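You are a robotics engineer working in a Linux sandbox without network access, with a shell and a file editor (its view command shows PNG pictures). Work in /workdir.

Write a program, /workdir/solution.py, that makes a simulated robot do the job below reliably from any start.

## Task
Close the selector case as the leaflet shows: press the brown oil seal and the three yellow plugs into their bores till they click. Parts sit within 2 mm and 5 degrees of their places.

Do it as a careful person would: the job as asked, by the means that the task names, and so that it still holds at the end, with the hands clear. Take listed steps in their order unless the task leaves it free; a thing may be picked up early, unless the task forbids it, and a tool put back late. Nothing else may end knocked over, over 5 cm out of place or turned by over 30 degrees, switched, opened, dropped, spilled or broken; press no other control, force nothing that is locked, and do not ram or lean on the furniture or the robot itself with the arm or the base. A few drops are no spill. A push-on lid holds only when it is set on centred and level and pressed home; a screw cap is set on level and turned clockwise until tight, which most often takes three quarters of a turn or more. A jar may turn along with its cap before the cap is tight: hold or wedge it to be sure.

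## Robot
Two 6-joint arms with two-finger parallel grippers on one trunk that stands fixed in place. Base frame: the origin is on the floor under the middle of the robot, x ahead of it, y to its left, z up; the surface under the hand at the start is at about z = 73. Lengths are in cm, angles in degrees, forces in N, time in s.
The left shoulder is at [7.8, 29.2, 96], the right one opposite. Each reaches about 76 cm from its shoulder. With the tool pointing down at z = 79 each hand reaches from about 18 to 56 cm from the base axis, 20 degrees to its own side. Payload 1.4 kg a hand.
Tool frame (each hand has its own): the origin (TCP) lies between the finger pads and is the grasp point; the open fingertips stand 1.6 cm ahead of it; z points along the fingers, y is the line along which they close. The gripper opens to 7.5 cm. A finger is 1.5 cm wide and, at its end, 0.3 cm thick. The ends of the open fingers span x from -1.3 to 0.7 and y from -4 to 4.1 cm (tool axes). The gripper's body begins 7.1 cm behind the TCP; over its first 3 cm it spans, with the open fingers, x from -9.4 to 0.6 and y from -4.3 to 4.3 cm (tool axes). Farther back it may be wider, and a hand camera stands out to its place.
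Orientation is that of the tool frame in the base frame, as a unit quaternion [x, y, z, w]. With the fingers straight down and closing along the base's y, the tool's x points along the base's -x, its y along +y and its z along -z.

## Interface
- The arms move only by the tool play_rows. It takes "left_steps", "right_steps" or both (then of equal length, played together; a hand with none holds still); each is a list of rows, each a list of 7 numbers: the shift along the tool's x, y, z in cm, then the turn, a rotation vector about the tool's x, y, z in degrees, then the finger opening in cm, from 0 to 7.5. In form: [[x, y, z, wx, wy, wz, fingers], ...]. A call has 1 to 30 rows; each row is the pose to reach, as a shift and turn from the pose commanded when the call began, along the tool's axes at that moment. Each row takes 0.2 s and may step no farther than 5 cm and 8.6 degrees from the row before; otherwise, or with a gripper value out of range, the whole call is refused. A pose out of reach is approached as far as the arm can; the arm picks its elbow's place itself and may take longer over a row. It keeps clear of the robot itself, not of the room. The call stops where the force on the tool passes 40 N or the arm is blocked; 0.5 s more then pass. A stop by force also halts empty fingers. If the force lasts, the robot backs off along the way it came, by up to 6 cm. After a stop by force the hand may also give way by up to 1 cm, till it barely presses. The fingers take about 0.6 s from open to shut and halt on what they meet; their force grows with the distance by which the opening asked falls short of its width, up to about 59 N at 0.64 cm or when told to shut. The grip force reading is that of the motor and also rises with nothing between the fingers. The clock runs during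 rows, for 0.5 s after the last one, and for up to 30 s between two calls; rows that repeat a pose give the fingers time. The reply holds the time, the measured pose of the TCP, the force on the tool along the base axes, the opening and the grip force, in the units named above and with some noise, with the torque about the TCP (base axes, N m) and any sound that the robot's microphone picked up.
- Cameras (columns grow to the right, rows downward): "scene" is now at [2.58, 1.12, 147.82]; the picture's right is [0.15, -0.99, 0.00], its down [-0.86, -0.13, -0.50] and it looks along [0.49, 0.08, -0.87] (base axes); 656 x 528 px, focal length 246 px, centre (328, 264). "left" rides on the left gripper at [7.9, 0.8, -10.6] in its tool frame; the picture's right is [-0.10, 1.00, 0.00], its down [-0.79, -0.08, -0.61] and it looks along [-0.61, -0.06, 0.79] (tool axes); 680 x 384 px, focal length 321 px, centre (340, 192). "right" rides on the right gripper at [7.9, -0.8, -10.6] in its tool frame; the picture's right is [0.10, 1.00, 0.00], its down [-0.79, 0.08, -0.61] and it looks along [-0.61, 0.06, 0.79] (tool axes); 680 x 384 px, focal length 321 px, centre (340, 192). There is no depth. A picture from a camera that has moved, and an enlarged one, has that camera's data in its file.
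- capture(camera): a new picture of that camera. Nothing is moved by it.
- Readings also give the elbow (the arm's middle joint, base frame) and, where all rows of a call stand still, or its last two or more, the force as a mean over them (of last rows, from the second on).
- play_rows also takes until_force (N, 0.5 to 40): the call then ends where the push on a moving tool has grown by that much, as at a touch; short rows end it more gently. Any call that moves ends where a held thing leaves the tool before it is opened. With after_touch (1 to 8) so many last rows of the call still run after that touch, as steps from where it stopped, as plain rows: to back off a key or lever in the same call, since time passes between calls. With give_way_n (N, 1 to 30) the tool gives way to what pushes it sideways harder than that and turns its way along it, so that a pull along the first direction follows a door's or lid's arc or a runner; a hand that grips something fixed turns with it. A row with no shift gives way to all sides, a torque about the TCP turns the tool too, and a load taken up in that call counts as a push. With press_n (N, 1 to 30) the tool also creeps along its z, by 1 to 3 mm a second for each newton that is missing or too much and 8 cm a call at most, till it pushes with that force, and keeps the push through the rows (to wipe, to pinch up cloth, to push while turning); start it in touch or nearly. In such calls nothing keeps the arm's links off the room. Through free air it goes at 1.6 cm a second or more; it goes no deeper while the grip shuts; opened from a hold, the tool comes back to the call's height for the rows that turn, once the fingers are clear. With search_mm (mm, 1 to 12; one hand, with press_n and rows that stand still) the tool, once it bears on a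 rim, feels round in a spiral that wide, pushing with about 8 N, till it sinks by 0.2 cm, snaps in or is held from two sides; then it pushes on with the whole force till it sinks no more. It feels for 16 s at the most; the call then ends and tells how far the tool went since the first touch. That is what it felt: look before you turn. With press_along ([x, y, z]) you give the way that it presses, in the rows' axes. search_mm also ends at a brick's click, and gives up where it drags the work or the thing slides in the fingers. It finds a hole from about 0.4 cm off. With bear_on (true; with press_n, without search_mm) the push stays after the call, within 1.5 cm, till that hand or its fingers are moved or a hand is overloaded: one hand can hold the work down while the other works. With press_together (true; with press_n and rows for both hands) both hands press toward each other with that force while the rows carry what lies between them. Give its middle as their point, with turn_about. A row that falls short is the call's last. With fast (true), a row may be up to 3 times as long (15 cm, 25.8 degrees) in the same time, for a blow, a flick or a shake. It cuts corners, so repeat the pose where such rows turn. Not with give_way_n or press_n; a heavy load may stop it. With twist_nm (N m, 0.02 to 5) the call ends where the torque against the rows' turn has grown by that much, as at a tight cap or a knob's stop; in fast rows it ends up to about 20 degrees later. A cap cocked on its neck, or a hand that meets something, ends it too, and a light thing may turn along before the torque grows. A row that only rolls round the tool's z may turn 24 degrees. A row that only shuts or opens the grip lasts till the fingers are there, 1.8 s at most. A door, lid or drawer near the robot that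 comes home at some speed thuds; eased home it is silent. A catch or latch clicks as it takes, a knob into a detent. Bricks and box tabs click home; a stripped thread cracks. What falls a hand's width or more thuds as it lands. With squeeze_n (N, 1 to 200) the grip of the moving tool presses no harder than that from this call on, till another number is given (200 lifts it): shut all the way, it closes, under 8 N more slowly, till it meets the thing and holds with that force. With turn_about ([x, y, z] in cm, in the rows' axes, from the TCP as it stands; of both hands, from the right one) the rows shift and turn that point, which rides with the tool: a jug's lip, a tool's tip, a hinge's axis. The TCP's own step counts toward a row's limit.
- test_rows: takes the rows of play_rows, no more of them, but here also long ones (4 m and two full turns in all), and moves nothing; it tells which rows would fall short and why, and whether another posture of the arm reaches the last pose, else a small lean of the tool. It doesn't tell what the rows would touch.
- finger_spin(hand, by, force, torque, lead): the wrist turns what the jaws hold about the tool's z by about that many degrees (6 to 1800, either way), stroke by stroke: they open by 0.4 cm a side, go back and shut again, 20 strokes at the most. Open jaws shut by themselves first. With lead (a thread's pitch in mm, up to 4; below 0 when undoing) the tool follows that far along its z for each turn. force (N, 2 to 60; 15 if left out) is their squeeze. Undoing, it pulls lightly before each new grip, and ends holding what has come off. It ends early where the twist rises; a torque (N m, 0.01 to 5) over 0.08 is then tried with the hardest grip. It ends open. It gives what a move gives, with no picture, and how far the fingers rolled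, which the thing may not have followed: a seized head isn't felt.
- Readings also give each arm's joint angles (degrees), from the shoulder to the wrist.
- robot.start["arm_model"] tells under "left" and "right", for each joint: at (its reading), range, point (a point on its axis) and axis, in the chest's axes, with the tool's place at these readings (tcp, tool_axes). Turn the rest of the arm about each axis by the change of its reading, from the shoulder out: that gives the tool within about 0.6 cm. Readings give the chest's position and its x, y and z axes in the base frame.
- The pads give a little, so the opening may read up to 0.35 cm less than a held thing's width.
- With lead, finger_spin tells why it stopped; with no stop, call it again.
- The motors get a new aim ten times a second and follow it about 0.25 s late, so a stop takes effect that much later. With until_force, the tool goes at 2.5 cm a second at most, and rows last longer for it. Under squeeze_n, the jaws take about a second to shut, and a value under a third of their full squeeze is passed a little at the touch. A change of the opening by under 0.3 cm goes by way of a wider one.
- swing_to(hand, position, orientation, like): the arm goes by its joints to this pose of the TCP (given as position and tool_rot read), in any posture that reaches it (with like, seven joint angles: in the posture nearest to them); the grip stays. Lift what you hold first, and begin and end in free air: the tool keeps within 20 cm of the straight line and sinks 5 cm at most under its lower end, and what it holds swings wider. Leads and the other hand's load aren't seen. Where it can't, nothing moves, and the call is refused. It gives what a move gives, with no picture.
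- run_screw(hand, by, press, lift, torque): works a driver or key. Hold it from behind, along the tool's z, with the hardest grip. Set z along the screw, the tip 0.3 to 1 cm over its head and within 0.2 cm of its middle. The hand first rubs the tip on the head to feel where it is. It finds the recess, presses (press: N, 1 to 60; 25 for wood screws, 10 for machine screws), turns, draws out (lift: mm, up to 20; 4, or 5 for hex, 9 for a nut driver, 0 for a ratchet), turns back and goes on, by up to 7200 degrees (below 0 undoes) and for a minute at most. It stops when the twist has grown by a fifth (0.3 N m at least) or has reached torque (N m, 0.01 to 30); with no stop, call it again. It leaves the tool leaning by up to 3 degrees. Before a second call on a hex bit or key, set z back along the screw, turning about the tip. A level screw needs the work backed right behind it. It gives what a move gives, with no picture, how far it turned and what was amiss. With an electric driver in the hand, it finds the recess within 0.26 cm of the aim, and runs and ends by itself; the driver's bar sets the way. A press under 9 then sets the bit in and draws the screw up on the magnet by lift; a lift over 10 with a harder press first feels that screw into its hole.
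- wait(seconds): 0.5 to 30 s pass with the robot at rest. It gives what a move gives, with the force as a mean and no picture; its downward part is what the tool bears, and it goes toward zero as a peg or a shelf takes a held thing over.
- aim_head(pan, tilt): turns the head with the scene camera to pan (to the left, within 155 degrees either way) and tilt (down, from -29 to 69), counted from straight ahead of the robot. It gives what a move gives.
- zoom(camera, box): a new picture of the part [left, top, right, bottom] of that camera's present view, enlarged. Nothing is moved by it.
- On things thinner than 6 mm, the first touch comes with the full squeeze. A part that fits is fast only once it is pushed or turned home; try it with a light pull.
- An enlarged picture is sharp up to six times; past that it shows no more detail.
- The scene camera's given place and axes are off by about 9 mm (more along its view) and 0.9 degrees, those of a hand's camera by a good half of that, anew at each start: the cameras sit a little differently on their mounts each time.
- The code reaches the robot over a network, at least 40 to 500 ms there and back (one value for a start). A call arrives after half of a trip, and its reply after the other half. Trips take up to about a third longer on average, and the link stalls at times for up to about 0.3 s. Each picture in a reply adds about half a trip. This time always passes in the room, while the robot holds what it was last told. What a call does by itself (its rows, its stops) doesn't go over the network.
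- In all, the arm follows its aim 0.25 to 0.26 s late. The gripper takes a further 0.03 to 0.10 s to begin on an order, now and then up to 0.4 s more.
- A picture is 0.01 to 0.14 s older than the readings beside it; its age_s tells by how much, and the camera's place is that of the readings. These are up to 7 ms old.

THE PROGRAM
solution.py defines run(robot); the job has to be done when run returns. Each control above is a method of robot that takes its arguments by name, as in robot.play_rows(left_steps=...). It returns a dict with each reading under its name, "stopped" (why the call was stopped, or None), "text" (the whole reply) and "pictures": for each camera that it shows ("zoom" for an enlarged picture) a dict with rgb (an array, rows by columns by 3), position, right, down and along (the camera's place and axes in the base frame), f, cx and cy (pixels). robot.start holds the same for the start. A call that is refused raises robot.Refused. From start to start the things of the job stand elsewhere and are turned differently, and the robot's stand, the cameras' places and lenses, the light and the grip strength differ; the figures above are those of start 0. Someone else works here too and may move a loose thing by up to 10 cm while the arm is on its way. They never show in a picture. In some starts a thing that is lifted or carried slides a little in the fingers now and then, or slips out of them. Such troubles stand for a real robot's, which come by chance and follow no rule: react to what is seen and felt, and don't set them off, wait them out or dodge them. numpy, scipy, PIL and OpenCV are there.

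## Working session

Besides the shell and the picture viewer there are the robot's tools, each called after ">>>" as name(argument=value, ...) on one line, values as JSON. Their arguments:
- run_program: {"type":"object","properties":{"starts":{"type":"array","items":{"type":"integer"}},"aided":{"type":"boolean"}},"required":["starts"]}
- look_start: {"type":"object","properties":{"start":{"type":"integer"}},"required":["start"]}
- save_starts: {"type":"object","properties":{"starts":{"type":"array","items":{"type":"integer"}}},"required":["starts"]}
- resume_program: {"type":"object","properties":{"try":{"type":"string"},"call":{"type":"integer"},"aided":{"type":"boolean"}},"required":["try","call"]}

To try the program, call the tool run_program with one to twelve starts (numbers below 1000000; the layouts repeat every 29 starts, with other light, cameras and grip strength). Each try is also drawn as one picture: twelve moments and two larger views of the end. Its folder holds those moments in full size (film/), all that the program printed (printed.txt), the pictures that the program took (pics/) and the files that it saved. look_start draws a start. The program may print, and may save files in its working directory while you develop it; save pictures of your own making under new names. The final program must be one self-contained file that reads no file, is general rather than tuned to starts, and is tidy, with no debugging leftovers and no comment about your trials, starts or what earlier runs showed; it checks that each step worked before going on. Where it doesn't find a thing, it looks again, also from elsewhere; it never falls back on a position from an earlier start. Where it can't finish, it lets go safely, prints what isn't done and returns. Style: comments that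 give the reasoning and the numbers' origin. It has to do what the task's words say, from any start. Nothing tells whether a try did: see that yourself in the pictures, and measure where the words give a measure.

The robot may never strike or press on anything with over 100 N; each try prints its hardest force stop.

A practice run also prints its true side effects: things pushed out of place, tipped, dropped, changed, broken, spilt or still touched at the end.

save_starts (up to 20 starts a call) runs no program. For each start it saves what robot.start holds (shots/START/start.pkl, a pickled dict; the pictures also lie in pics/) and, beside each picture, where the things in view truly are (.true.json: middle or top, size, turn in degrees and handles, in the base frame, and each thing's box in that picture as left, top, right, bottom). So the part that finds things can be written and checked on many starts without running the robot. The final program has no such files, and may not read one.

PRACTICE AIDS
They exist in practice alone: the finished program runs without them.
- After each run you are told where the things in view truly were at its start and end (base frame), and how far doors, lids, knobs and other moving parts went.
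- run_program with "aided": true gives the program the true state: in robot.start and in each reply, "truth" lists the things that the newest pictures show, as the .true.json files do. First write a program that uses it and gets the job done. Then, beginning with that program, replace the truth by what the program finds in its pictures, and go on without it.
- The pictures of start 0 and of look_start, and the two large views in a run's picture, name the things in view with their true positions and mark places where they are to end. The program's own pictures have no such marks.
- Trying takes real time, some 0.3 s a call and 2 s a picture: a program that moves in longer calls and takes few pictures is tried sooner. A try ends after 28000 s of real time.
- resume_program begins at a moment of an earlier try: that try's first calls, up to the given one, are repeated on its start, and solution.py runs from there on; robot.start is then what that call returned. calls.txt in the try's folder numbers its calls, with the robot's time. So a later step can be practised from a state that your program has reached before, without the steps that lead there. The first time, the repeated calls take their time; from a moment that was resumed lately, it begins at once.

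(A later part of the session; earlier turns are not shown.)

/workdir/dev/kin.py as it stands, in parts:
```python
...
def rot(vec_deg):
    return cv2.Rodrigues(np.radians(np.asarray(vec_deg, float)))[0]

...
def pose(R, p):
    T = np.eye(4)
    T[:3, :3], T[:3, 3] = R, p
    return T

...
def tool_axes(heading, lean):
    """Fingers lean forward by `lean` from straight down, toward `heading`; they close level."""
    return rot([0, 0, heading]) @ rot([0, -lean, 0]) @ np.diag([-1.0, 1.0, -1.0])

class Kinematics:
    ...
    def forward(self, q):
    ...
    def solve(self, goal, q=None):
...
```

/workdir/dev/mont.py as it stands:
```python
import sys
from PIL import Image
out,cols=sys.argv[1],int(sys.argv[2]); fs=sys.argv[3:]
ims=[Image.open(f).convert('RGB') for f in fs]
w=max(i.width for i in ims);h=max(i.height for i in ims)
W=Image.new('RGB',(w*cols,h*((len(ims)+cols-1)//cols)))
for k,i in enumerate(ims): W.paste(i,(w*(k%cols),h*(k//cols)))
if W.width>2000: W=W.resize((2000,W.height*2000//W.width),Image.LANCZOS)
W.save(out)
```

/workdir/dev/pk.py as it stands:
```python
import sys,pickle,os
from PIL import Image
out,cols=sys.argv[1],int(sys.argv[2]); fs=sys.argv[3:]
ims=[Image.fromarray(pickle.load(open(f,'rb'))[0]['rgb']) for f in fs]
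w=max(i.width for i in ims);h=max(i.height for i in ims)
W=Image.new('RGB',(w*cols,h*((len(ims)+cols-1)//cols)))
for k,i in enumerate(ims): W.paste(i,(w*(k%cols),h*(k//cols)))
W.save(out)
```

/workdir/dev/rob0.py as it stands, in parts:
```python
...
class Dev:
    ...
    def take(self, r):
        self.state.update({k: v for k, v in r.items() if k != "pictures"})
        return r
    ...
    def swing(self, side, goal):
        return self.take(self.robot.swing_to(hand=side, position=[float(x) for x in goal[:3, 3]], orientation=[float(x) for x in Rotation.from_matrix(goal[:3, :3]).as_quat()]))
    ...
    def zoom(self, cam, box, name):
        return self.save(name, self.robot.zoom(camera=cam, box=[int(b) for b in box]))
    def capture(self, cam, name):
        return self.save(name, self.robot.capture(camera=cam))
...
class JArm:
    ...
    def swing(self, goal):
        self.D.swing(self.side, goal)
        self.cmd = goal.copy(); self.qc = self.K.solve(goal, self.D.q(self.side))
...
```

View /workdir/pics/z.png

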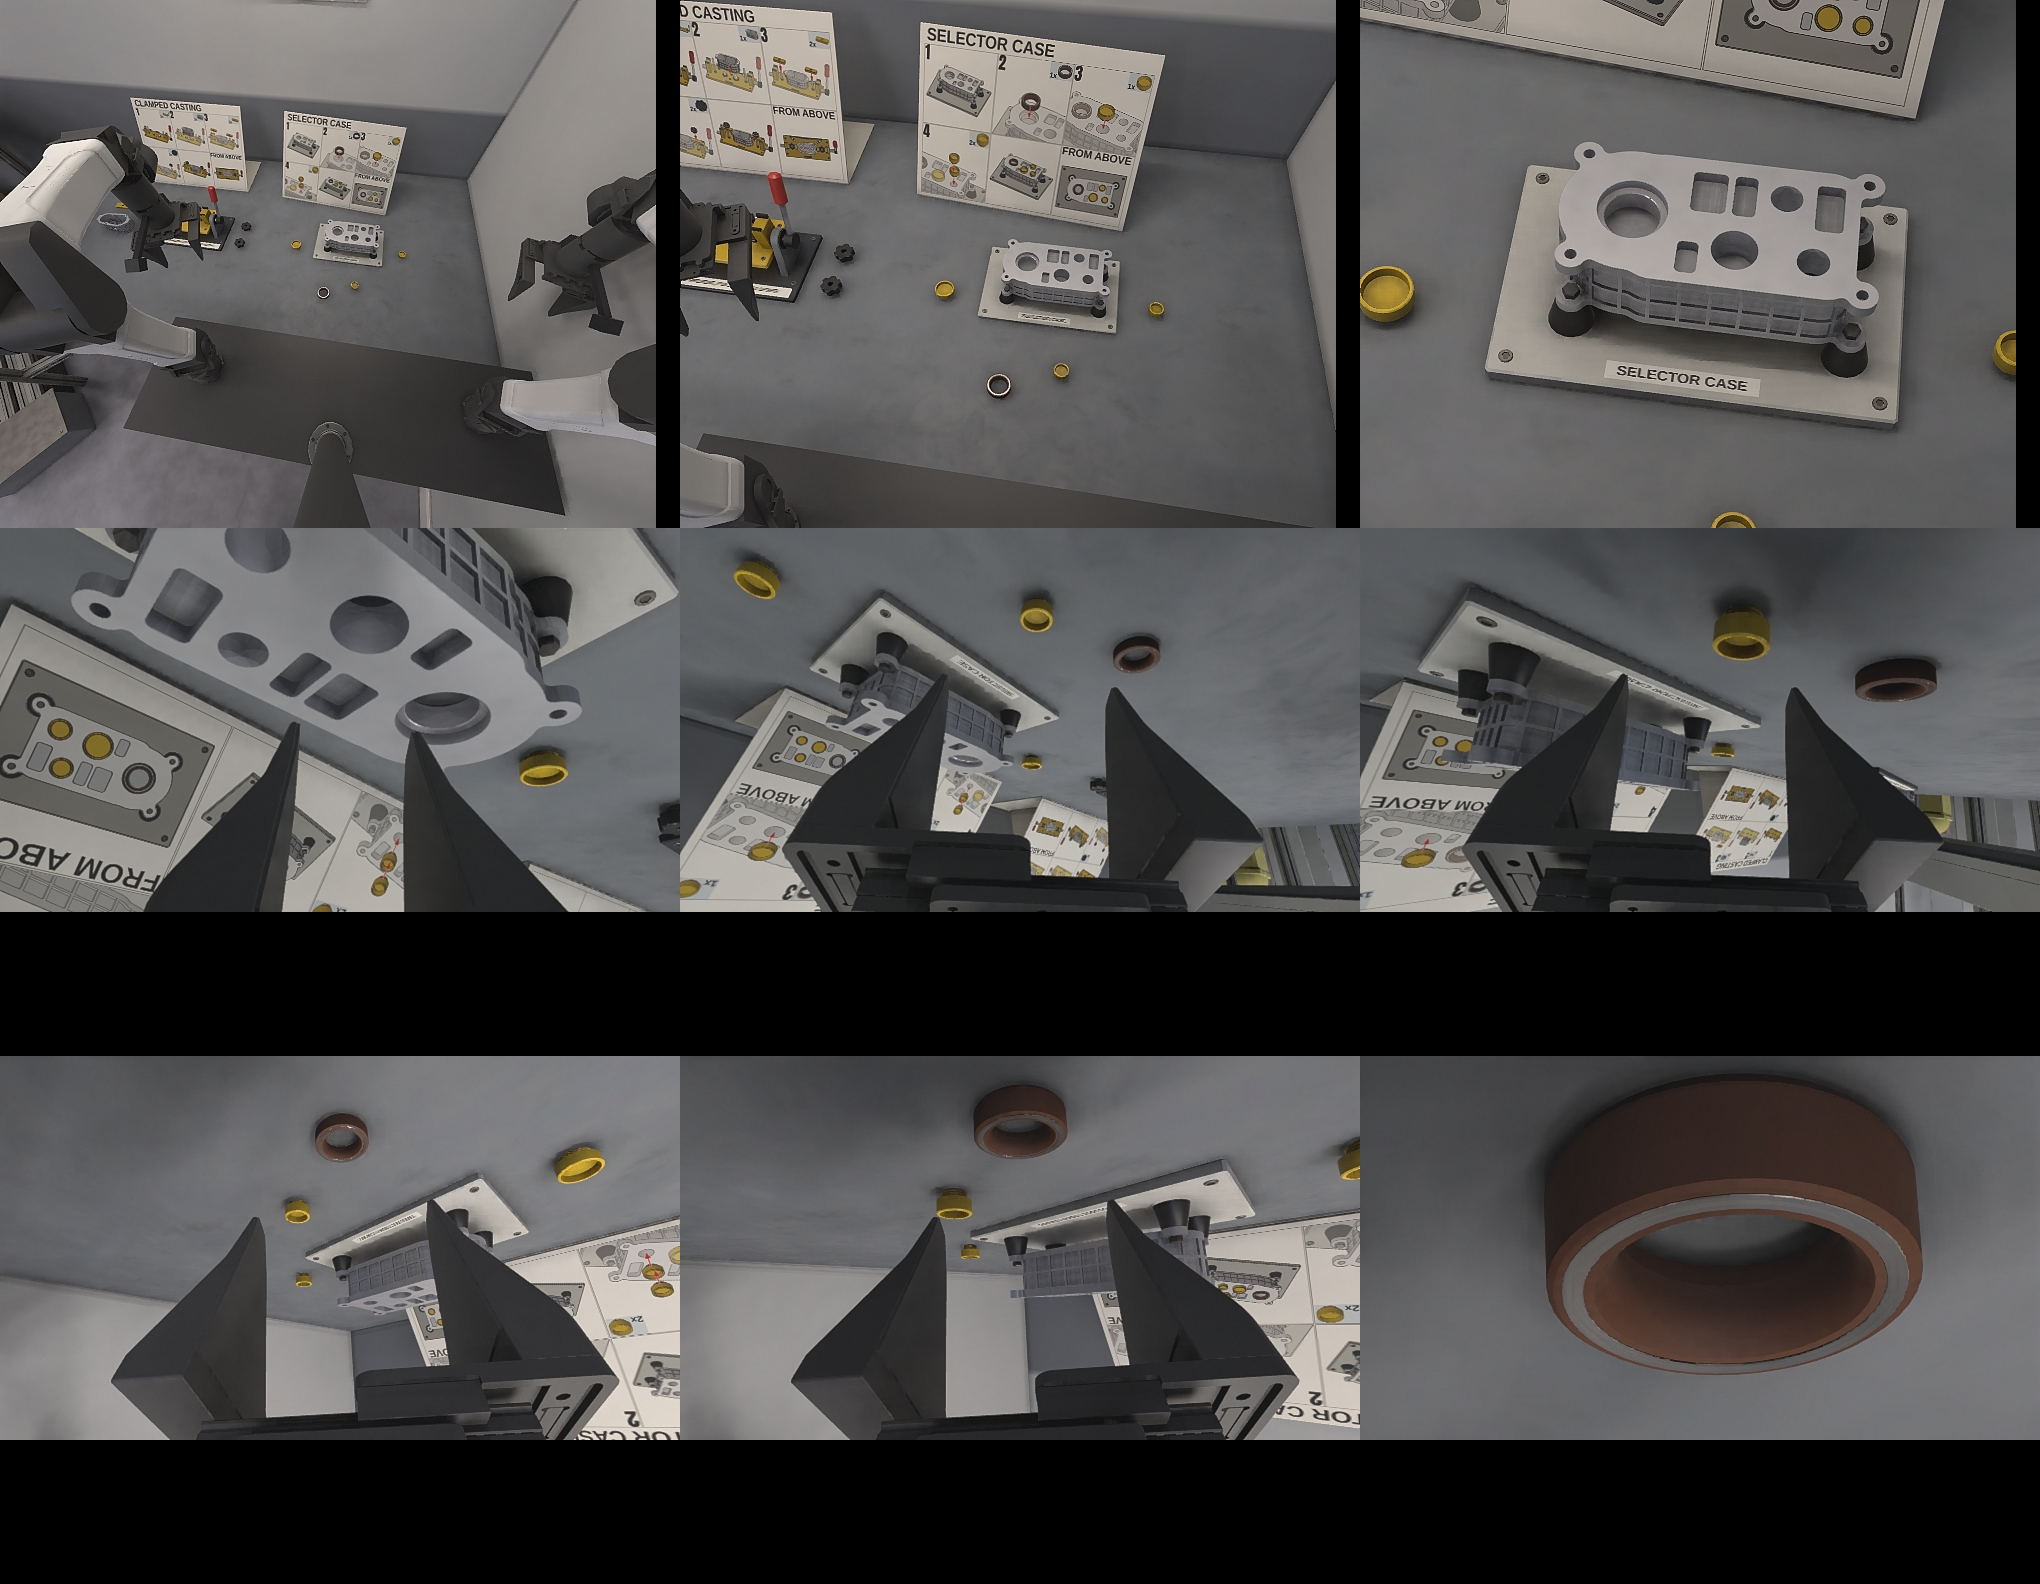

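```bash
cd /workdir/dev; ls ../shots/5 ../shots/5/pics; python mont.py ../pics/z.png 3 ../shots/{5,13,14,17,18,1}/pics/000_scene.png; python - <<'E'
import pickle,glob,json
for s in range(20):
    d=pickle.load(open(f'../shots/{s}/start.pkl','rb'))
    tr={}
    for f in glob.glob(f'../shots/{s}/pics/*.true.json'):
        j=json.load(open(f))
        for t in (j if isinstance(j,list) else j.get('things',[])):
            if 'plug' in t['name'] or 'seal' in t['name']: tr[(t['name'][:4],tuple(t['centre']))]=1
    print(s,d['head pan, tilt'],d['left_position'],d['right_position'],[(a,b[:2]) for a,b in tr])
E
```

```text
../shots/5:
pics
start.pkl

../shots/5/pics:
000_left.json
000_left.png
000_left.true.json
000_right.json
000_right.png
000_right.true.json
000_scene.json
000_scene.png
000_scene.true.json
0 [8.8, 60.3] [28.63, 17.89, 101.73] [26.75, -7.12, 102.06] [('oil ', (33.4, 7.9)), ('wide', (50.1, 20.4)), ('narr', (51.4, -16.9)), ('narr', (37.3, -1.7))]
1 [-3.2, 56.1] [26.63, 7.22, 97.64] [34.15, -19.76, 97.54] [('oil ', (44.2, 15.7)), ('wide', (66.6, -7.2)), ('narr', (54.0, -24.2)), ('narr', (40.5, -7.8))]
2 [10.2, 56.7] [32.51, 22.73, 97.49] [27.04, -5.18, 97.64] [('oil ', (50.6, 20.9)), ('wide', (45.1, 0.6)), ('narr', (46.7, 13.5)), ('narr', (40.2, 4.4))]
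3 [26.2, 51.4] [33.17, 27.34, 98.06] [26.37, -7.12, 97.59] [('oil ', (45.1, 21.3)), ('wide', (52.5, 22.1)), ('narr', (65.4, 0.1)), ('narr', (32.5, 0.8))]
4 [-0.6, 57.7] [26.22, 7.72, 97.49] [29.87, -14.44, 97.63] [('oil ', (36.9, 8.5)), ('wide', (64.5, 15.9)), ('narr', (54.7, -29.1)), ('narr', (43.1, -20.8))]
5 [-31.3, 58.8] [27.03, -4.17, 98.0] [27.4, -28.77, 97.52] [('oil ', (35.5, -15.7)), ('wide', (23.5, -26.9)), ('narr', (44.4, -46.6)), ('narr', (55.9, -38.4))]
6 [-6.3, 58.6] [27.06, 3.6, 97.78] [33.93, -20.56, 97.56] [('oil ', (35.9, -7.4)), ('wide', (51.7, 14.8)), ('narr', (52.2, -34.0)), ('narr', (56.6, -24.9))]
7 [-2.2, 55.8] [30.44, 13.6, 97.56] [29.78, -14.82, 97.6] [('oil ', (42.6, 22.8)), ('wide', (64.9, 16.2)), ('narr', (55.2, -20.2)), ('narr', (53.0, -30.9))]
8 [4.9, 58.8] [26.67, 6.82, 97.62] [31.03, -11.89, 97.67] [('oil ', (38.7, -5.9)), ('wide', (38.2, 17.8)), ('narr', (54.9, -14.7)), ('narr', (35.8, -12.9))]
9 [5.0, 58.5] [34.4, 20.12, 97.57] [26.81, -3.12, 97.68] [('oil ', (38.7, 9.3)), ('wide', (50.7, 21.4)), ('narr', (40.6, -5.6)), ('narr', (57.7, 19.8))]
10 [0.2, 60.2] [29.82, 15.13, 97.5] [31.4, -11.45, 97.66] [('oil ', (40.0, -3.1)), ('wide', (35.5, 20.6)), ('narr', (31.7, -5.3)), ('narr', (55.6, -14.0))]
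11 [-1.0, 57.7] [32.54, 22.86, 100.68] [26.66, -7.52, 97.46] [('oil ', (55.3, 24.5)), ('wide', (52.4, 17.4)), ('narr', (45.0, 12.9)), ('narr', (37.4, -12.4))]
12 [-1.3, 53.2] [27.18, 45.03, 99.91] [29.76, -14.88, 101.55] [('oil ', (39.7, 11.4)), ('wide', (49.6, 18.6)), ('narr', (60.9, -22.1)), ('narr', (47.9, -24.4))]
13 [50.8, 60.6] [27.63, 35.65, 97.49] [26.02, 3.2, 97.83] [('oil ', (45.0, 25.5)), ('wide', (39.2, 50.2)), ('narr', (21.6, 26.6)), ('narr', (56.5, 26.8))]
14 [-43.4, 58.4] [26.94, -3.17, 97.85] [26.51, -29.37, 100.12] [('oil ', (47.4, -20.1)), ('wide', (36.1, -15.3)), ('narr', (28.7, -51.8)), ('narr', (37.7, -53.5))]
15 [6.1, 56.6] [33.52, 21.5, 97.52] [26.54, -6.24, 97.61] [('oil ', (44.7, 19.5)), ('wide', (69.9, 23.9)), ('narr', (45.2, -18.6)), ('narr', (36.3, -2.2))]
16 [-11.3, 60.0] [30.94, 12.1, 97.74] [28.89, -16.67, 102.42] [('oil ', (41.9, 11.1)), ('wide', (40.5, -2.2)), ('narr', (54.6, -21.4)), ('narr', (34.7, -2.5))]
17 [-41.1, 57.0] [26.83, -4.14, 98.14] [24.53, -31.19, 102.35] [('oil ', (33.8, -18.3)), ('wide', (51.4, -22.1)), ('narr', (41.1, -57.7)), ('narr', (31.9, -29.8))]
18 [8.9, 51.8] [29.16, 27.09, 97.47] [29.58, -39.55, 97.11] [('oil ', (67.2, 26.9)), ('wide', (41.2, 15.6)), ('narr', (51.6, 5.8)), ('narr', (66.0, 9.5))]
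19 [-7.2, 60.6] [31.19, 11.17, 97.82] [25.66, -9.11, 100.35] [('oil ', (37.0, 11.0)), ('wide', (42.9, 18.9)), ('narr', (38.8, -6.5)), ('narr', (52.9, -18.7))]
```

View /workdir/pics/z.png

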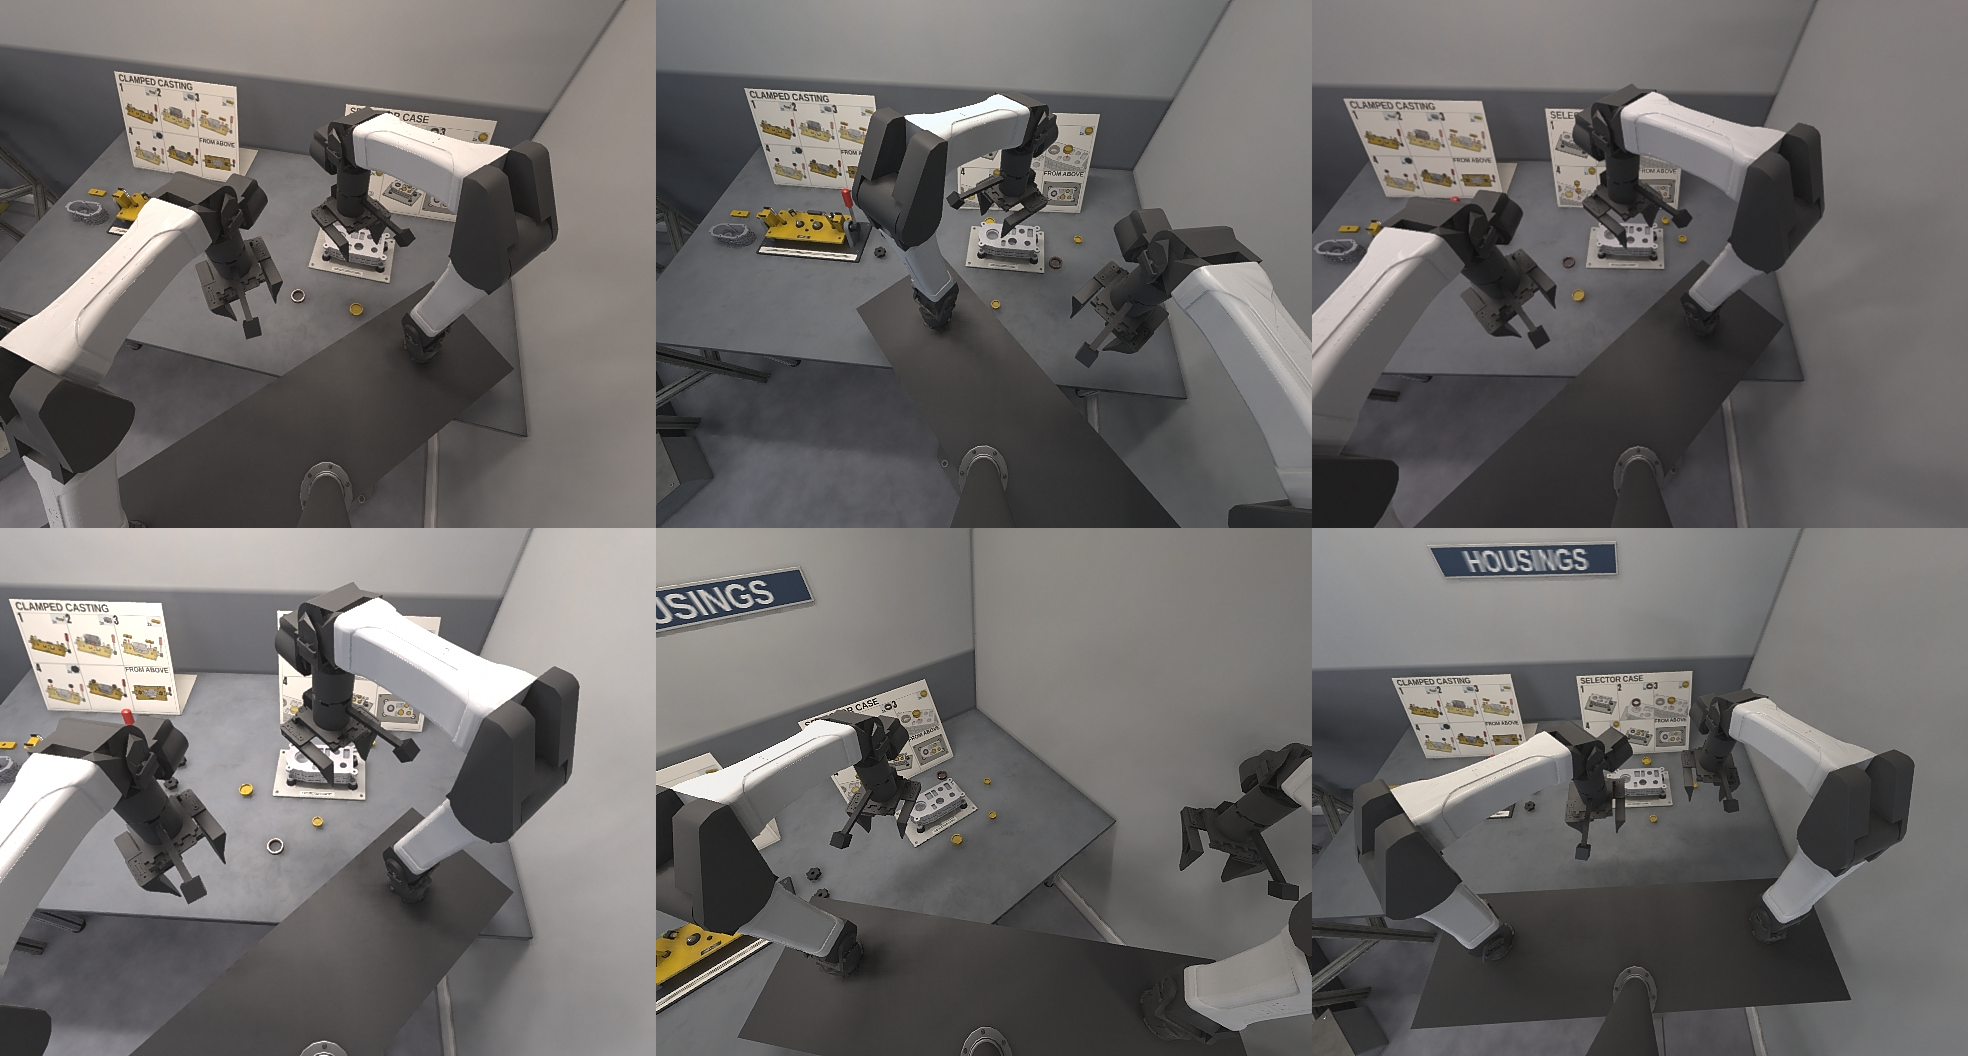

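```bash
cd /workdir/dev; python - <<'E'
from kin import *
import pickle,glob,json
np.set_printoptions(linewidth=200,suppress=True,precision=1)
d=pickle.load(open('../shots/0/start.pkl','rb'))
print(d['arm_model']['right'])
K=Kinematics(d,'right')
print(K.limits)
for r,z,lean in ((20,100,0),(20,110,20),(22,115,30),(25,115,45),(20,115,45),(25,120,60),(20,118,50)):
    q=K.solve(pose(tool_axes(0,lean),[6+r,-30,z]))
    print(r,z,lean,q, None if q is None else K.forward(q)[1][1:5].ravel())
for s in range(20):
    zs=set()
    for f in glob.glob(f'../shots/{s}/pics/*.true.json'):
        j=json.load(open(f))
        for t in (j if isinstance(j,list) else j.get('things',[])):
            if 'plug' in t['name'] or 'seal' in t['name']: zs.add(t['centre'][2])
    d=pickle.load(open(f'../shots/{s}/start.pkl','rb'))
    print(s,zs,d['chest position'],d['pictures']['scene']['f'],np.array(d['pictures']['scene']['position']))
E
```

```text
{'at': [42.87, 14.89, 0.0, 78.16, 85.78, 91.04, 41.96], 'range': [[-148.0, 173.0], [-88.0, 118.0], [0.0, 0.0], [2.0, 175.0], [-88.0, 88.0], [2.0, 178.0], [-118.0, 118.0]], 'point': [[6.0, -30.0, -4.09], [7.46, -28.64, 0.0], [7.46, -28.64, 0.0], [12.44, -24.02, 25.51], [30.6, -7.16, 30.2], [33.61, -4.37, 22.88], [30.81, -7.06, 19.27]], 'axis': [[0.0, 0.0, 1.0], [-0.6804, 0.7329, 0.0], [0.0, 0.0, 0.0], [-0.6804, 0.7329, 0.0], [-0.6804, 0.7329, 0.0], [-0.7327, -0.6802, -0.0203], [0.0272, 0.0005, -0.9996]], 'slides': [False, False, False, False, False, False, False], 'tcp': [26.77, -7.12, 6.06], 'tool_axes': [[-0.9995, -0.0157, -0.0272], [-0.0157, 0.9999, 0.0001], [0.0272, 0.0005, -0.9996]]}
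[[-148.  173.]
 [ -88.  118.]
 [   2.  175.]
 [ -88.   88.]
 [   2.  178.]
 [-118.  118.]]
20 100 0 [  0.   -6.  105.8  80.2  90.   -0. ] [  8.  -30.   96.    5.2 -30.  122.3  30.4 -30.  124.   34.3 -30.  116.6]
20 110 20 [  0.  -17.1  90.3  86.9  90.    0. ] [  8.  -30.   96.    0.2 -30.  121.2  21.9 -30.  134.1  28.2 -30.  128.5]
22 115 30 [ -0.  -15.8  78.4  87.4  90.   -0. ] [  8.  -30.   96.    0.8 -30.  121.4  19.8 -30.  138.   26.9 -30.  133.6]
25 115 45 [ -0.  -24.8  91.7  68.   90.   -0. ] [  8.  -30.   96.   -3.1 -30.  120.   17.1 -30.  135.1  25.1 -30.  132.7]
20 115 45 [ -0.  -33.3  94.6  73.7  90.   -0. ] [  8.  -30.   96.   -6.5 -30.  118.1  12.1 -30.  135.1  20.1 -30.  132.7]
25 120 60 [  0.  -31.8  92.   59.7  90.   -0. ] [  8.  -30.   96.   -5.9 -30.  118.5  12.4 -30.  135.8  20.8 -30.  135.5]
20 118 50 [ -0.  -33.2  89.1  74.1  90.   -0. ] [  8.  -30.   96.   -6.5 -30.  118.1  10.4 -30.  136.8  18.6 -30.  135.1]
0 {73.8, 73.6} [-0.01, 0.01, 96.01] 245.7 [  2.6   1.1 147.8]
1 {73.8, 73.6} [0.0, 0.0, 96.0] 245.5 [  3.2  -0.4 148.4]
2 {73.8, 73.6} [0.0, -0.0, 96.02] 316.3 [  3.    1.4 148.3]
3 {73.8, 73.6} [-0.0, -0.01, 95.98] 284.2 [  2.9   3.7 149. ]
4 {73.8, 73.6} [0.0, 0.01, 96.02] 267.0 [  3.   -0.1 148.2]
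5 {73.8, 73.6} [-0.01, -0.0, 95.98] 295.6 [  1.8  -3.9 148. ]
6 {73.8, 73.6} [-0.0, -0.0, 96.01] 266.0 [  2.9  -0.8 148. ]
7 {73.8, 73.6} [0.01, -0.0, 95.99] 291.9 [  3.2  -0.3 148.4]
8 {73.8, 73.6} [-0.02, -0.0, 96.0] 244.8 [  2.8   0.6 148. ]
9 {73.8, 73.6} [0.01, 0.0, 96.02] 246.1 [  2.9   0.7 148. ]
10 {73.8, 73.6} [-0.0, -0.01, 95.99] 286.3 [  2.7   0.  147.8]
11 {73.8, 73.6} [-0.01, -0.0, 96.0] 286.8 [  3.   -0.1 148.2]
12 {73.8, 73.6} [0.01, 0.01, 96.01] 254.7 [  3.6  -0.2 148.8]
13 {73.8, 73.6} [0.01, 0.02, 96.0] 281.2 [ -0.    5.6 147.8]
14 {73.8, 73.6} [-0.0, 0.01, 95.99] 274.1 [  0.9  -5.2 148.1]
15 {73.8, 73.6} [0.01, -0.0, 96.0] 258.4 [  3.1   0.8 148.3]
16 {73.8, 73.6} [0.02, 0.01, 96.01] 306.1 [  2.6  -1.4 147.9]
17 {73.8, 73.6} [0.02, 0.0, 96.0] 339.7 [  1.2  -5.1 148.2]
18 {73.8, 73.6} [0.01, -0.01, 95.99] 265.9 [  3.6   1.3 149. ]
19 {73.8, 73.6} [0.01, 0.01, 96.0] 252.7 [  2.6  -0.9 147.8]
```

```bash
cd /workdir/dev; cat > e5.py <<'E'

def run(robot):
    D = Dev(robot)
    pan = robot.start["head pan, tilt"][0]
    for side, s in (("left", 1), ("right", -1)):
        h = pan if s * pan < 0 else pan / 3
        D.swing(side, pose(tool_axes(h, 35), np.array([6, 30 * s, 110]) + 23 * rot([0, 0, h])[:, 0]))
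    D.take(robot.aim_head(pan=pan, tilt=57))
    p = D.capture("scene", "s0")
    k = p["f"] / 560
    D.zoom("scene", [328 - 328 * k, 264 - 264 * k, 328 + 328 * k, 264 + 264 * k], "s1")
    for side in ("left", "right"):
        D.capture(side, "F_" + side)
E
cat kin.py rob0.py e5.py > ../solution.py
```

```text
(no output)
```

>>> run_program(starts=[0,1,2,3,4,5,6,7,8,9], aided=true)

```text
start 0: the program ran to its end; ended at 6 s after 7 calls; force stops 0; side effects: none; picture: runs/008_start0/film.png
truly, at the start (base frame, cm): oil seal middle [33.4, 7.9, 73.6], turned 95.0 degrees; wide bore plug middle [50.1, 20.4, 73.8], turned 8.0 degrees; narrow bore plug middle [51.4, -16.9, 73.8], turned 69.0 degrees; narrow bore plug middle [37.3, -1.7, 73.8], turned -67.0 degrees; star knob middle [47.8, 40.7, 74.0], turned -90.0 degrees; star knob middle [55.3, 40.7, 74.0], turned -90.0 degrees
truly, at the end (base frame, cm): oil seal middle [33.4, 7.9, 73.6], turned 95.0 degrees; wide bore plug middle [50.1, 20.4, 73.8], turned 8.0 degrees; narrow bore plug middle [51.4, -16.9, 73.8], turned 69.0 degrees; narrow bore plug middle [37.3, -1.7, 73.8], turned -67.0 degrees; star knob middle [47.8, 40.7, 74.0], turned -90.0 degrees

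start 1: the program ran to its end; ended at 5 s after 7 calls; force stops 0; side effects: none; picture: runs/008_start1/film.png
truly, at the start (base frame, cm): oil seal middle [44.2, 15.7, 73.6], turned 75.0 degrees; wide bore plug middle [66.6, -7.2, 73.8], turned -41.0 degrees; narrow bore plug middle [54.0, -24.2, 73.8], turned 87.0 degrees; narrow bore plug middle [40.5, -7.8, 73.8], turned 117.0 degrees; star knob middle [47.8, 35.7, 74.0], turned -90.0 degrees
truly, at the end (base frame, cm): oil seal middle [44.2, 15.7, 73.6], turned 75.0 degrees; wide bore plug middle [66.6, -7.2, 73.8], turned -41.0 degrees; narrow bore plug middle [54.0, -24.2, 73.8], turned 87.0 degrees; narrow bore plug middle [40.5, -7.8, 73.8], turned 117.0 degrees; star knob middle [47.8, 35.7, 74.0], turned -90.0 degrees

start 2: the program ran to its end; ended at 4 s after 7 calls; force stops 0; side effects: none; picture: runs/008_start2/film.png
truly, at the start (base frame, cm): oil seal middle [50.6, 20.9, 73.6], turned -10.0 degrees; wide bore plug middle [45.1, 0.6, 73.8], turned 1.0 degrees; narrow bore plug middle [46.7, 13.5, 73.8], turned -176.0 degrees; narrow bore plug middle [40.2, 4.4, 73.8], turned -108.0 degrees; star knob middle [52.8, 40.7, 74.0], turned -90.0 degrees; star knob middle [60.3, 40.7, 74.0], turned -90.0 degrees
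truly, at the end (base frame, cm): oil seal middle [50.6, 20.9, 73.6], turned -10.0 degrees; wide bore plug middle [45.1, 0.6, 73.8], turned 1.0 degrees; narrow bore plug middle [46.7, 13.5, 73.8], turned -176.0 degrees; narrow bore plug middle [40.2, 4.4, 73.8], turned -108.0 degrees; star knob middle [52.8, 40.7, 74.0], turned -90.0 degrees

start 3: the program ran to its end; ended at 4 s after 7 calls; force stops 0; side effects: none; picture: runs/008_start3/film.png
truly, at the start (base frame, cm): oil seal middle [45.1, 21.3, 73.6], turned 138.0 degrees; wide bore plug middle [52.5, 22.1, 73.8], turned -119.0 degrees; narrow bore plug middle [65.4, 0.1, 73.8], turned -4.0 degrees; narrow bore plug middle [32.5, 0.8, 73.8], turned 5.0 degrees; star knob middle [47.8, 40.7, 74.0], turned -90.0 degrees; star knob middle [55.3, 40.7, 74.0], turned -90.0 degrees; yellow tilting fixture middle [53.1, 61.8, 79.5], turned to -0.0 degrees (shut 0.0, open 40.0)
truly, at the end (base frame, cm): oil seal middle [45.1, 21.3, 73.6], turned 138.0 degrees; wide bore plug middle [52.5, 22.1, 73.8], turned -119.0 degrees; narrow bore plug middle [65.4, 0.1, 73.8], turned -4.0 degrees; narrow bore plug middle [32.5, 0.8, 73.8], turned 5.0 degrees; star knob middle [47.8, 40.7, 74.0], turned -90.0 degrees
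truly, parts that move: yellow tilting fixture turns from 0 (shut) to 40 (open) degrees: -0 at the start, -0 to -0 on the way, -0 at the end

start 4: the program ran to its end; ended at 5 s after 7 calls; force stops 0; side effects: none; picture: runs/008_start4/film.png
truly, at the start (base frame, cm): oil seal middle [36.9, 8.5, 73.6], turned 57.0 degrees; wide bore plug middle [64.5, 15.9, 73.8], turned 83.0 degrees; narrow bore plug middle [54.7, -29.1, 73.8], turned 54.0 degrees; narrow bore plug middle [43.1, -20.8, 73.8], turned -33.0 degrees; star knob middle [47.8, 35.7, 74.0], turned -90.0 degrees
truly, at the end (base frame, cm): oil seal middle [36.9, 8.5, 73.6], turned 57.0 degrees; wide bore plug middle [64.5, 15.9, 73.8], turned 83.0 degrees; narrow bore plug middle [54.7, -29.1, 73.8], turned 54.0 degrees; narrow bore plug middle [43.1, -20.8, 73.8], turned -33.0 degrees; star knob middle [47.8, 35.7, 74.0], turned -90.0 degrees

start 5: the program ran to its end; ended at 4 s after 7 calls; force stops 0; side effects: none; picture: runs/008_start5/film.png
truly, at the start (base frame, cm): oil seal middle [35.5, -15.7, 73.6], turned -157.0 degrees; wide bore plug middle [23.5, -26.9, 73.8], turned -27.0 degrees; narrow bore plug middle [44.4, -46.6, 73.8], turned -78.0 degrees; narrow bore plug middle [55.9, -38.4, 73.8], turned -32.0 degrees; star knob middle [62.6, -5.0, 74.0], turned -135.0 degrees
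truly, at the end (base frame, cm): oil seal middle [35.5, -15.7, 73.6], turned -157.0 degrees; wide bore plug middle [23.5, -26.9, 73.8], turned -27.0 degrees; narrow bore plug middle [44.4, -46.6, 73.8], turned -78.0 degrees; narrow bore plug middle [55.9, -38.4, 73.8], turned -32.0 degrees

start 6: the program ran to its end; ended at 7 s after 7 calls; force stops 0; side effects: none; picture: runs/008_start6/film.png
truly, at the start (base frame, cm): oil seal middle [35.9, -7.4, 73.6], turned 77.0 degrees; wide bore plug middle [51.7, 14.8, 73.8], turned 99.0 degrees; narrow bore plug middle [52.2, -34.0, 73.8], turned -158.0 degrees; narrow bore plug middle [56.6, -24.9, 73.8], turned 154.0 degrees; star knob middle [47.8, 30.7, 74.0], turned -90.0 degrees; leaflet middle [73.4, -4.7, 86.3], turned -84.0 degrees
truly, at the end (base frame, cm): oil seal middle [35.9, -7.4, 73.6], turned 77.0 degrees; wide bore plug middle [51.7, 14.8, 73.8], turned 99.0 degrees; narrow bore plug middle [52.2, -34.0, 73.8], turned -158.0 degrees; narrow bore plug middle [56.6, -24.9, 73.8], turned 154.0 degrees; star knob middle [47.8, 30.7, 74.0], turned -90.0 degrees

start 7: the program ran to its end; ended at 5 s after 7 calls; force stops 0; side effects: none; picture: runs/008_start7/film.png
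truly, at the start (base frame, cm): oil seal middle [42.6, 22.8, 73.6], turned 23.0 degrees; wide bore plug middle [64.9, 16.2, 73.8], turned 76.0 degrees; narrow bore plug middle [55.2, -20.2, 73.8], turned -19.0 degrees; narrow bore plug middle [53.0, -30.9, 73.8], turned 37.0 degrees; star knob middle [47.8, 35.7, 74.0], turned -90.0 degrees; star knob middle [55.3, 35.7, 74.0], turned -90.0 degrees
truly, at the end (base frame, cm): oil seal middle [42.6, 22.8, 73.6], turned 23.0 degrees; wide bore plug middle [64.9, 16.2, 73.8], turned 76.0 degrees; narrow bore plug middle [55.2, -20.2, 73.8], turned -19.0 degrees; narrow bore plug middle [53.0, -30.9, 73.8], turned 37.0 degrees; star knob middle [47.8, 35.7, 74.0], turned -90.0 degrees

start 8: the program ran to its end; ended at 4 s after 7 calls; force stops 0; side effects: none; picture: runs/008_start8/film.png
truly, at the start (base frame, cm): oil seal middle [38.7, -5.9, 73.6], turned 89.0 degrees; wide bore plug middle [38.2, 17.8, 73.8], turned -174.0 degrees; narrow bore plug middle [54.9, -14.7, 73.8], turned -76.0 degrees; narrow bore plug middle [35.8, -12.9, 73.8], turned 109.0 degrees
truly, at the end (base frame, cm): oil seal middle [38.7, -5.9, 73.6], turned 89.0 degrees; wide bore plug middle [38.2, 17.8, 73.8], turned -174.0 degrees; narrow bore plug middle [54.9, -14.7, 73.8], turned -76.0 degrees; narrow bore plug middle [35.8, -12.9, 73.8], turned 109.0 degrees; star knob middle [47.8, 40.7, 74.0], turned -90.0 degrees

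start 9: the program ran to its end; ended at 6 s after 7 calls; force stops 0; side effects: none; picture: runs/008_start9/film.png
truly, at the start (base frame, cm): oil seal middle [38.7, 9.3, 73.6], turned -133.0 degrees; wide bore plug middle [50.7, 21.4, 73.8], turned -69.0 degrees; narrow bore plug middle [40.6, -5.6, 73.8], turned 37.0 degrees; narrow bore plug middle [57.7, 19.8, 73.8], turned 11.0 degrees; star knob middle [47.8, 40.7, 74.0], turned -90.0 degrees; star knob middle [55.3, 40.7, 74.0], turned -90.0 degrees
truly, at the end (base frame, cm): oil seal middle [38.7, 9.3, 73.6], turned -133.0 degrees; wide bore plug middle [50.7, 21.4, 73.8], turned -69.0 degrees; narrow bore plug middle [40.6, -5.6, 73.8], turned 37.0 degrees; narrow bore plug middle [57.7, 19.8, 73.8], turned 11.0 degrees; star knob middle [47.8, 40.7, 74.0], turned -90.0 degrees
```

>>> run_program(starts=[10,11,12,13,14,15,16,17,18,19], aided=true)

```text
start 10: the program ran to its end; ended at 4 s after 7 calls; force stops 0; side effects: none; picture: runs/009_start10/film.png
truly, at the start (base frame, cm): oil seal middle [40.0, -3.1, 73.6], turned -163.0 degrees; wide bore plug middle [35.5, 20.6, 73.8], turned 88.0 degrees; narrow bore plug middle [31.7, -5.3, 73.8], turned 48.0 degrees; narrow bore plug middle [55.6, -14.0, 73.8], turned -21.0 degrees; star knob middle [47.8, 40.7, 74.0], turned -90.0 degrees; star knob middle [55.3, 40.7, 74.0], turned -90.0 degrees
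truly, at the end (base frame, cm): oil seal middle [40.0, -3.1, 73.6], turned -163.0 degrees; wide bore plug middle [35.5, 20.6, 73.8], turned 88.0 degrees; narrow bore plug middle [31.7, -5.3, 73.8], turned 48.0 degrees; narrow bore plug middle [55.6, -14.0, 73.8], turned -21.0 degrees; star knob middle [47.8, 40.7, 74.0], turned -90.0 degrees

start 11: the program ran to its end; ended at 5 s after 7 calls; force stops 0; side effects: none; picture: runs/009_start11/film.png
truly, at the start (base frame, cm): oil seal middle [55.3, 24.5, 73.6], turned 77.0 degrees; wide bore plug middle [52.4, 17.4, 73.8], turned 132.0 degrees; narrow bore plug middle [45.0, 12.9, 73.8], turned -172.0 degrees; narrow bore plug middle [37.4, -12.4, 73.8], turned -118.0 degrees; star knob middle [47.8, 35.7, 74.0], turned -90.0 degrees; star knob middle [55.3, 35.7, 74.0], turned -90.0 degrees
truly, at the end (base frame, cm): oil seal middle [55.3, 24.5, 73.6], turned 77.0 degrees; wide bore plug middle [52.4, 17.4, 73.8], turned 132.0 degrees; narrow bore plug middle [45.0, 12.9, 73.8], turned -172.0 degrees; narrow bore plug middle [37.4, -12.4, 73.8], turned -118.0 degrees; star knob middle [47.8, 35.7, 74.0], turned -90.0 degrees

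start 12: the program ran to its end; ended at 5 s after 7 calls; force stops 0; side effects: none; picture: runs/009_start12/film.png
truly, at the start (base frame, cm): oil seal middle [39.7, 11.4, 73.6], turned -171.0 degrees; wide bore plug middle [49.6, 18.6, 73.8], turned 151.0 degrees; narrow bore plug middle [60.9, -22.1, 73.8], turned 123.0 degrees; narrow bore plug middle [47.9, -24.4, 73.8], turned -161.0 degrees; star knob middle [47.8, 40.7, 74.0], turned -90.0 degrees; yellow tilting fixture middle [53.1, 61.8, 79.5], turned to -0.0 degrees (shut 0.0, open 40.0); star knob middle [55.3, 40.7, 74.0], turned -90.0 degrees
truly, at the end (base frame, cm): oil seal middle [39.7, 11.4, 73.6], turned -171.0 degrees; wide bore plug middle [49.6, 18.6, 73.8], turned 151.0 degrees; narrow bore plug middle [60.9, -22.1, 73.8], turned 123.0 degrees; narrow bore plug middle [47.9, -24.4, 73.8], turned -161.0 degrees; star knob middle [47.8, 40.7, 74.0], turned -90.0 degrees
truly, parts that move: yellow tilting fixture turns from 0 (shut) to 40 (open) degrees: -0 at the start, -0 to -0 on the way, -0 at the end

start 13: the program ran to its end; ended at 4 s after 7 calls; force stops 0; side effects: none; picture: runs/009_start13/film.png
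truly, at the start (base frame, cm): oil seal middle [45.0, 25.5, 73.6], turned 90.0 degrees; wide bore plug middle [39.2, 50.2, 73.8], turned -154.0 degrees; narrow bore plug middle [21.6, 26.6, 73.8], turned 109.0 degrees; narrow bore plug middle [56.5, 26.8, 73.8], turned -155.0 degrees; leaflet middle [57.0, 55.1, 86.3], turned -42.0 degrees; star knob middle [5.0, 62.6, 74.0], turned -45.0 degrees
truly, at the end (base frame, cm): oil seal middle [45.0, 25.5, 73.6], turned 90.0 degrees; wide bore plug middle [39.2, 50.2, 73.8], turned -154.0 degrees; narrow bore plug middle [21.6, 26.6, 73.8], turned 109.0 degrees; narrow bore plug middle [56.5, 26.8, 73.8], turned -155.0 degrees; leaflet middle [57.0, 55.1, 86.3], turned -42.0 degrees

start 14: the program ran to its end; ended at 7 s after 7 calls; force stops 0; side effects: none; picture: runs/009_start14/film.png
truly, at the start (base frame, cm): oil seal middle [47.4, -20.1, 73.6], turned 156.0 degrees; wide bore plug middle [36.1, -15.3, 73.8], turned -136.0 degrees; narrow bore plug middle [28.7, -51.8, 73.8], turned 75.0 degrees; narrow bore plug middle [37.7, -53.5, 73.8], turned 25.0 degrees; star knob middle [62.6, -5.0, 74.0], turned -135.0 degrees; leaflet middle [60.2, -52.7, 86.3], turned -135.0 degrees
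truly, at the end (base frame, cm): oil seal middle [47.4, -20.1, 73.6], turned 156.0 degrees; wide bore plug middle [36.1, -15.3, 73.8], turned -136.0 degrees; narrow bore plug middle [28.7, -51.8, 73.8], turned 75.0 degrees; narrow bore plug middle [37.7, -53.5, 73.8], turned 25.0 degrees

start 15: the program ran to its end; ended at 4 s after 7 calls; force stops 0; side effects: none; picture: runs/009_start15/film.png
truly, at the start (base frame, cm): oil seal middle [44.7, 19.5, 73.6], turned -33.0 degrees; wide bore plug middle [69.9, 23.9, 73.8], turned 153.0 degrees; narrow bore plug middle [45.2, -18.6, 73.8], turned 20.0 degrees; narrow bore plug middle [36.3, -2.2, 73.8], turned 10.0 degrees; star knob middle [47.8, 35.7, 74.0], turned -90.0 degrees; star knob middle [55.3, 35.7, 74.0], turned -90.0 degrees; yellow tilting fixture middle [53.1, 56.8, 79.5], turned to -0.0 degrees (shut 0.0, open 40.0)
truly, at the end (base frame, cm): oil seal middle [44.7, 19.5, 73.6], turned -33.0 degrees; wide bore plug middle [69.9, 23.9, 73.8], turned 153.0 degrees; narrow bore plug middle [45.2, -18.6, 73.8], turned 20.0 degrees; narrow bore plug middle [36.3, -2.2, 73.8], turned 10.0 degrees; star knob middle [47.8, 35.7, 74.0], turned -90.0 degrees
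truly, parts that move: yellow tilting fixture turns from 0 (shut) to 40 (open) degrees: -0 at the start, -0 to -0 on the way, -0 at the end

start 16: the program ran to its end; ended at 6 s after 7 calls; force stops 0; side effects: none; picture: runs/009_start16/film.png
truly, at the start (base frame, cm): oil seal middle [41.9, 11.1, 73.6], turned -117.0 degrees; wide bore plug middle [40.5, -2.2, 73.8], turned -159.0 degrees; narrow bore plug middle [54.6, -21.4, 73.8], turned -28.0 degrees; narrow bore plug middle [34.7, -2.5, 73.8], turned 102.0 degrees; star knob middle [47.8, 35.7, 74.0], turned -90.0 degrees; star knob middle [55.3, 35.7, 74.0], turned -90.0 degrees
truly, at the end (base frame, cm): oil seal middle [41.9, 11.1, 73.6], turned -117.0 degrees; wide bore plug middle [40.5, -2.2, 73.8], turned -159.0 degrees; narrow bore plug middle [54.6, -21.4, 73.8], turned -28.0 degrees; narrow bore plug middle [34.7, -2.5, 73.8], turned 102.0 degrees; star knob middle [47.8, 35.7, 74.0], turned -90.0 degrees

start 17: the program ran to its end; ended at 7 s after 7 calls; force stops 0; side effects: none; picture: runs/009_start17/film.png
truly, at the start (base frame, cm): oil seal middle [33.8, -18.3, 73.6], turned 53.0 degrees; wide bore plug middle [51.4, -22.1, 73.8], turned -94.0 degrees; narrow bore plug middle [41.1, -57.7, 73.8], turned -71.0 degrees; narrow bore plug middle [31.9, -29.8, 73.8], turned 86.0 degrees
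truly, at the end (base frame, cm): oil seal middle [33.8, -18.3, 73.6], turned 53.0 degrees; wide bore plug middle [51.4, -22.1, 73.8], turned -94.0 degrees; narrow bore plug middle [41.1, -57.7, 73.8], turned -71.0 degrees; narrow bore plug middle [31.9, -29.8, 73.8], turned 86.0 degrees

start 18: the program ran to its end; ended at 6 s after 7 calls; force stops 0; side effects: none; picture: runs/009_start18/film.png
truly, at the start (base frame, cm): oil seal middle [67.2, 26.9, 73.6], turned 9.0 degrees; wide bore plug middle [41.2, 15.6, 73.8], turned 156.0 degrees; narrow bore plug middle [51.6, 5.8, 73.8], turned -68.0 degrees; narrow bore plug middle [66.0, 9.5, 73.8], turned 59.0 degrees; star knob middle [19.2, 48.4, 74.0], turned -45.0 degrees; star knob middle [24.5, 53.7, 74.0], turned -45.0 degrees
truly, at the end (base frame, cm): oil seal middle [67.2, 26.9, 73.6], turned 9.0 degrees; wide bore plug middle [41.2, 15.6, 73.8], turned 156.0 degrees; narrow bore plug middle [51.6, 5.8, 73.8], turned -68.0 degrees; narrow bore plug middle [66.0, 9.5, 73.8], turned 59.0 degrees; star knob middle [19.2, 48.4, 74.0], turned -45.0 degrees; star knob middle [24.5, 53.7, 74.0], turned -45.0 degrees

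start 19: the program ran to its end; ended at 6 s after 7 calls; force stops 0; side effects: none; picture: runs/009_start19/film.png
truly, at the start (base frame, cm): oil seal middle [37.0, 11.0, 73.6], turned -145.0 degrees; wide bore plug middle [42.9, 18.9, 73.8], turned -2.0 degrees; narrow bore plug middle [38.8, -6.5, 73.8], turned 30.0 degrees; narrow bore plug middle [52.9, -18.7, 73.8], turned 135.0 degrees; star knob middle [47.8, 40.7, 74.0], turned -90.0 degrees; star knob middle [55.3, 40.7, 74.0], turned -90.0 degrees
truly, at the end (base frame, cm): oil seal middle [37.0, 11.0, 73.6], turned -145.0 degrees; wide bore plug middle [42.9, 18.9, 73.8], turned -2.0 degrees; narrow bore plug middle [38.8, -6.5, 73.8], turned 30.0 degrees; narrow bore plug middle [52.9, -18.7, 73.8], turned 135.0 degrees; star knob middle [47.8, 40.7, 74.0], turned -90.0 degrees
```

```bash
cd /workdir/dev; python pk.py /tmp/a.png 5 $(for s in 0 1 2 3 4 5 6 7 8 9; do echo ../runs/008_start$s/s1.pkl; done; for s in 10 11 12 13 14 15 16 17 18 19; do echo ../runs/009_start$s/s1.pkl; done); python mont.py ../pics/z.png 1 /tmp/a.png
```

```text
(no output)
```

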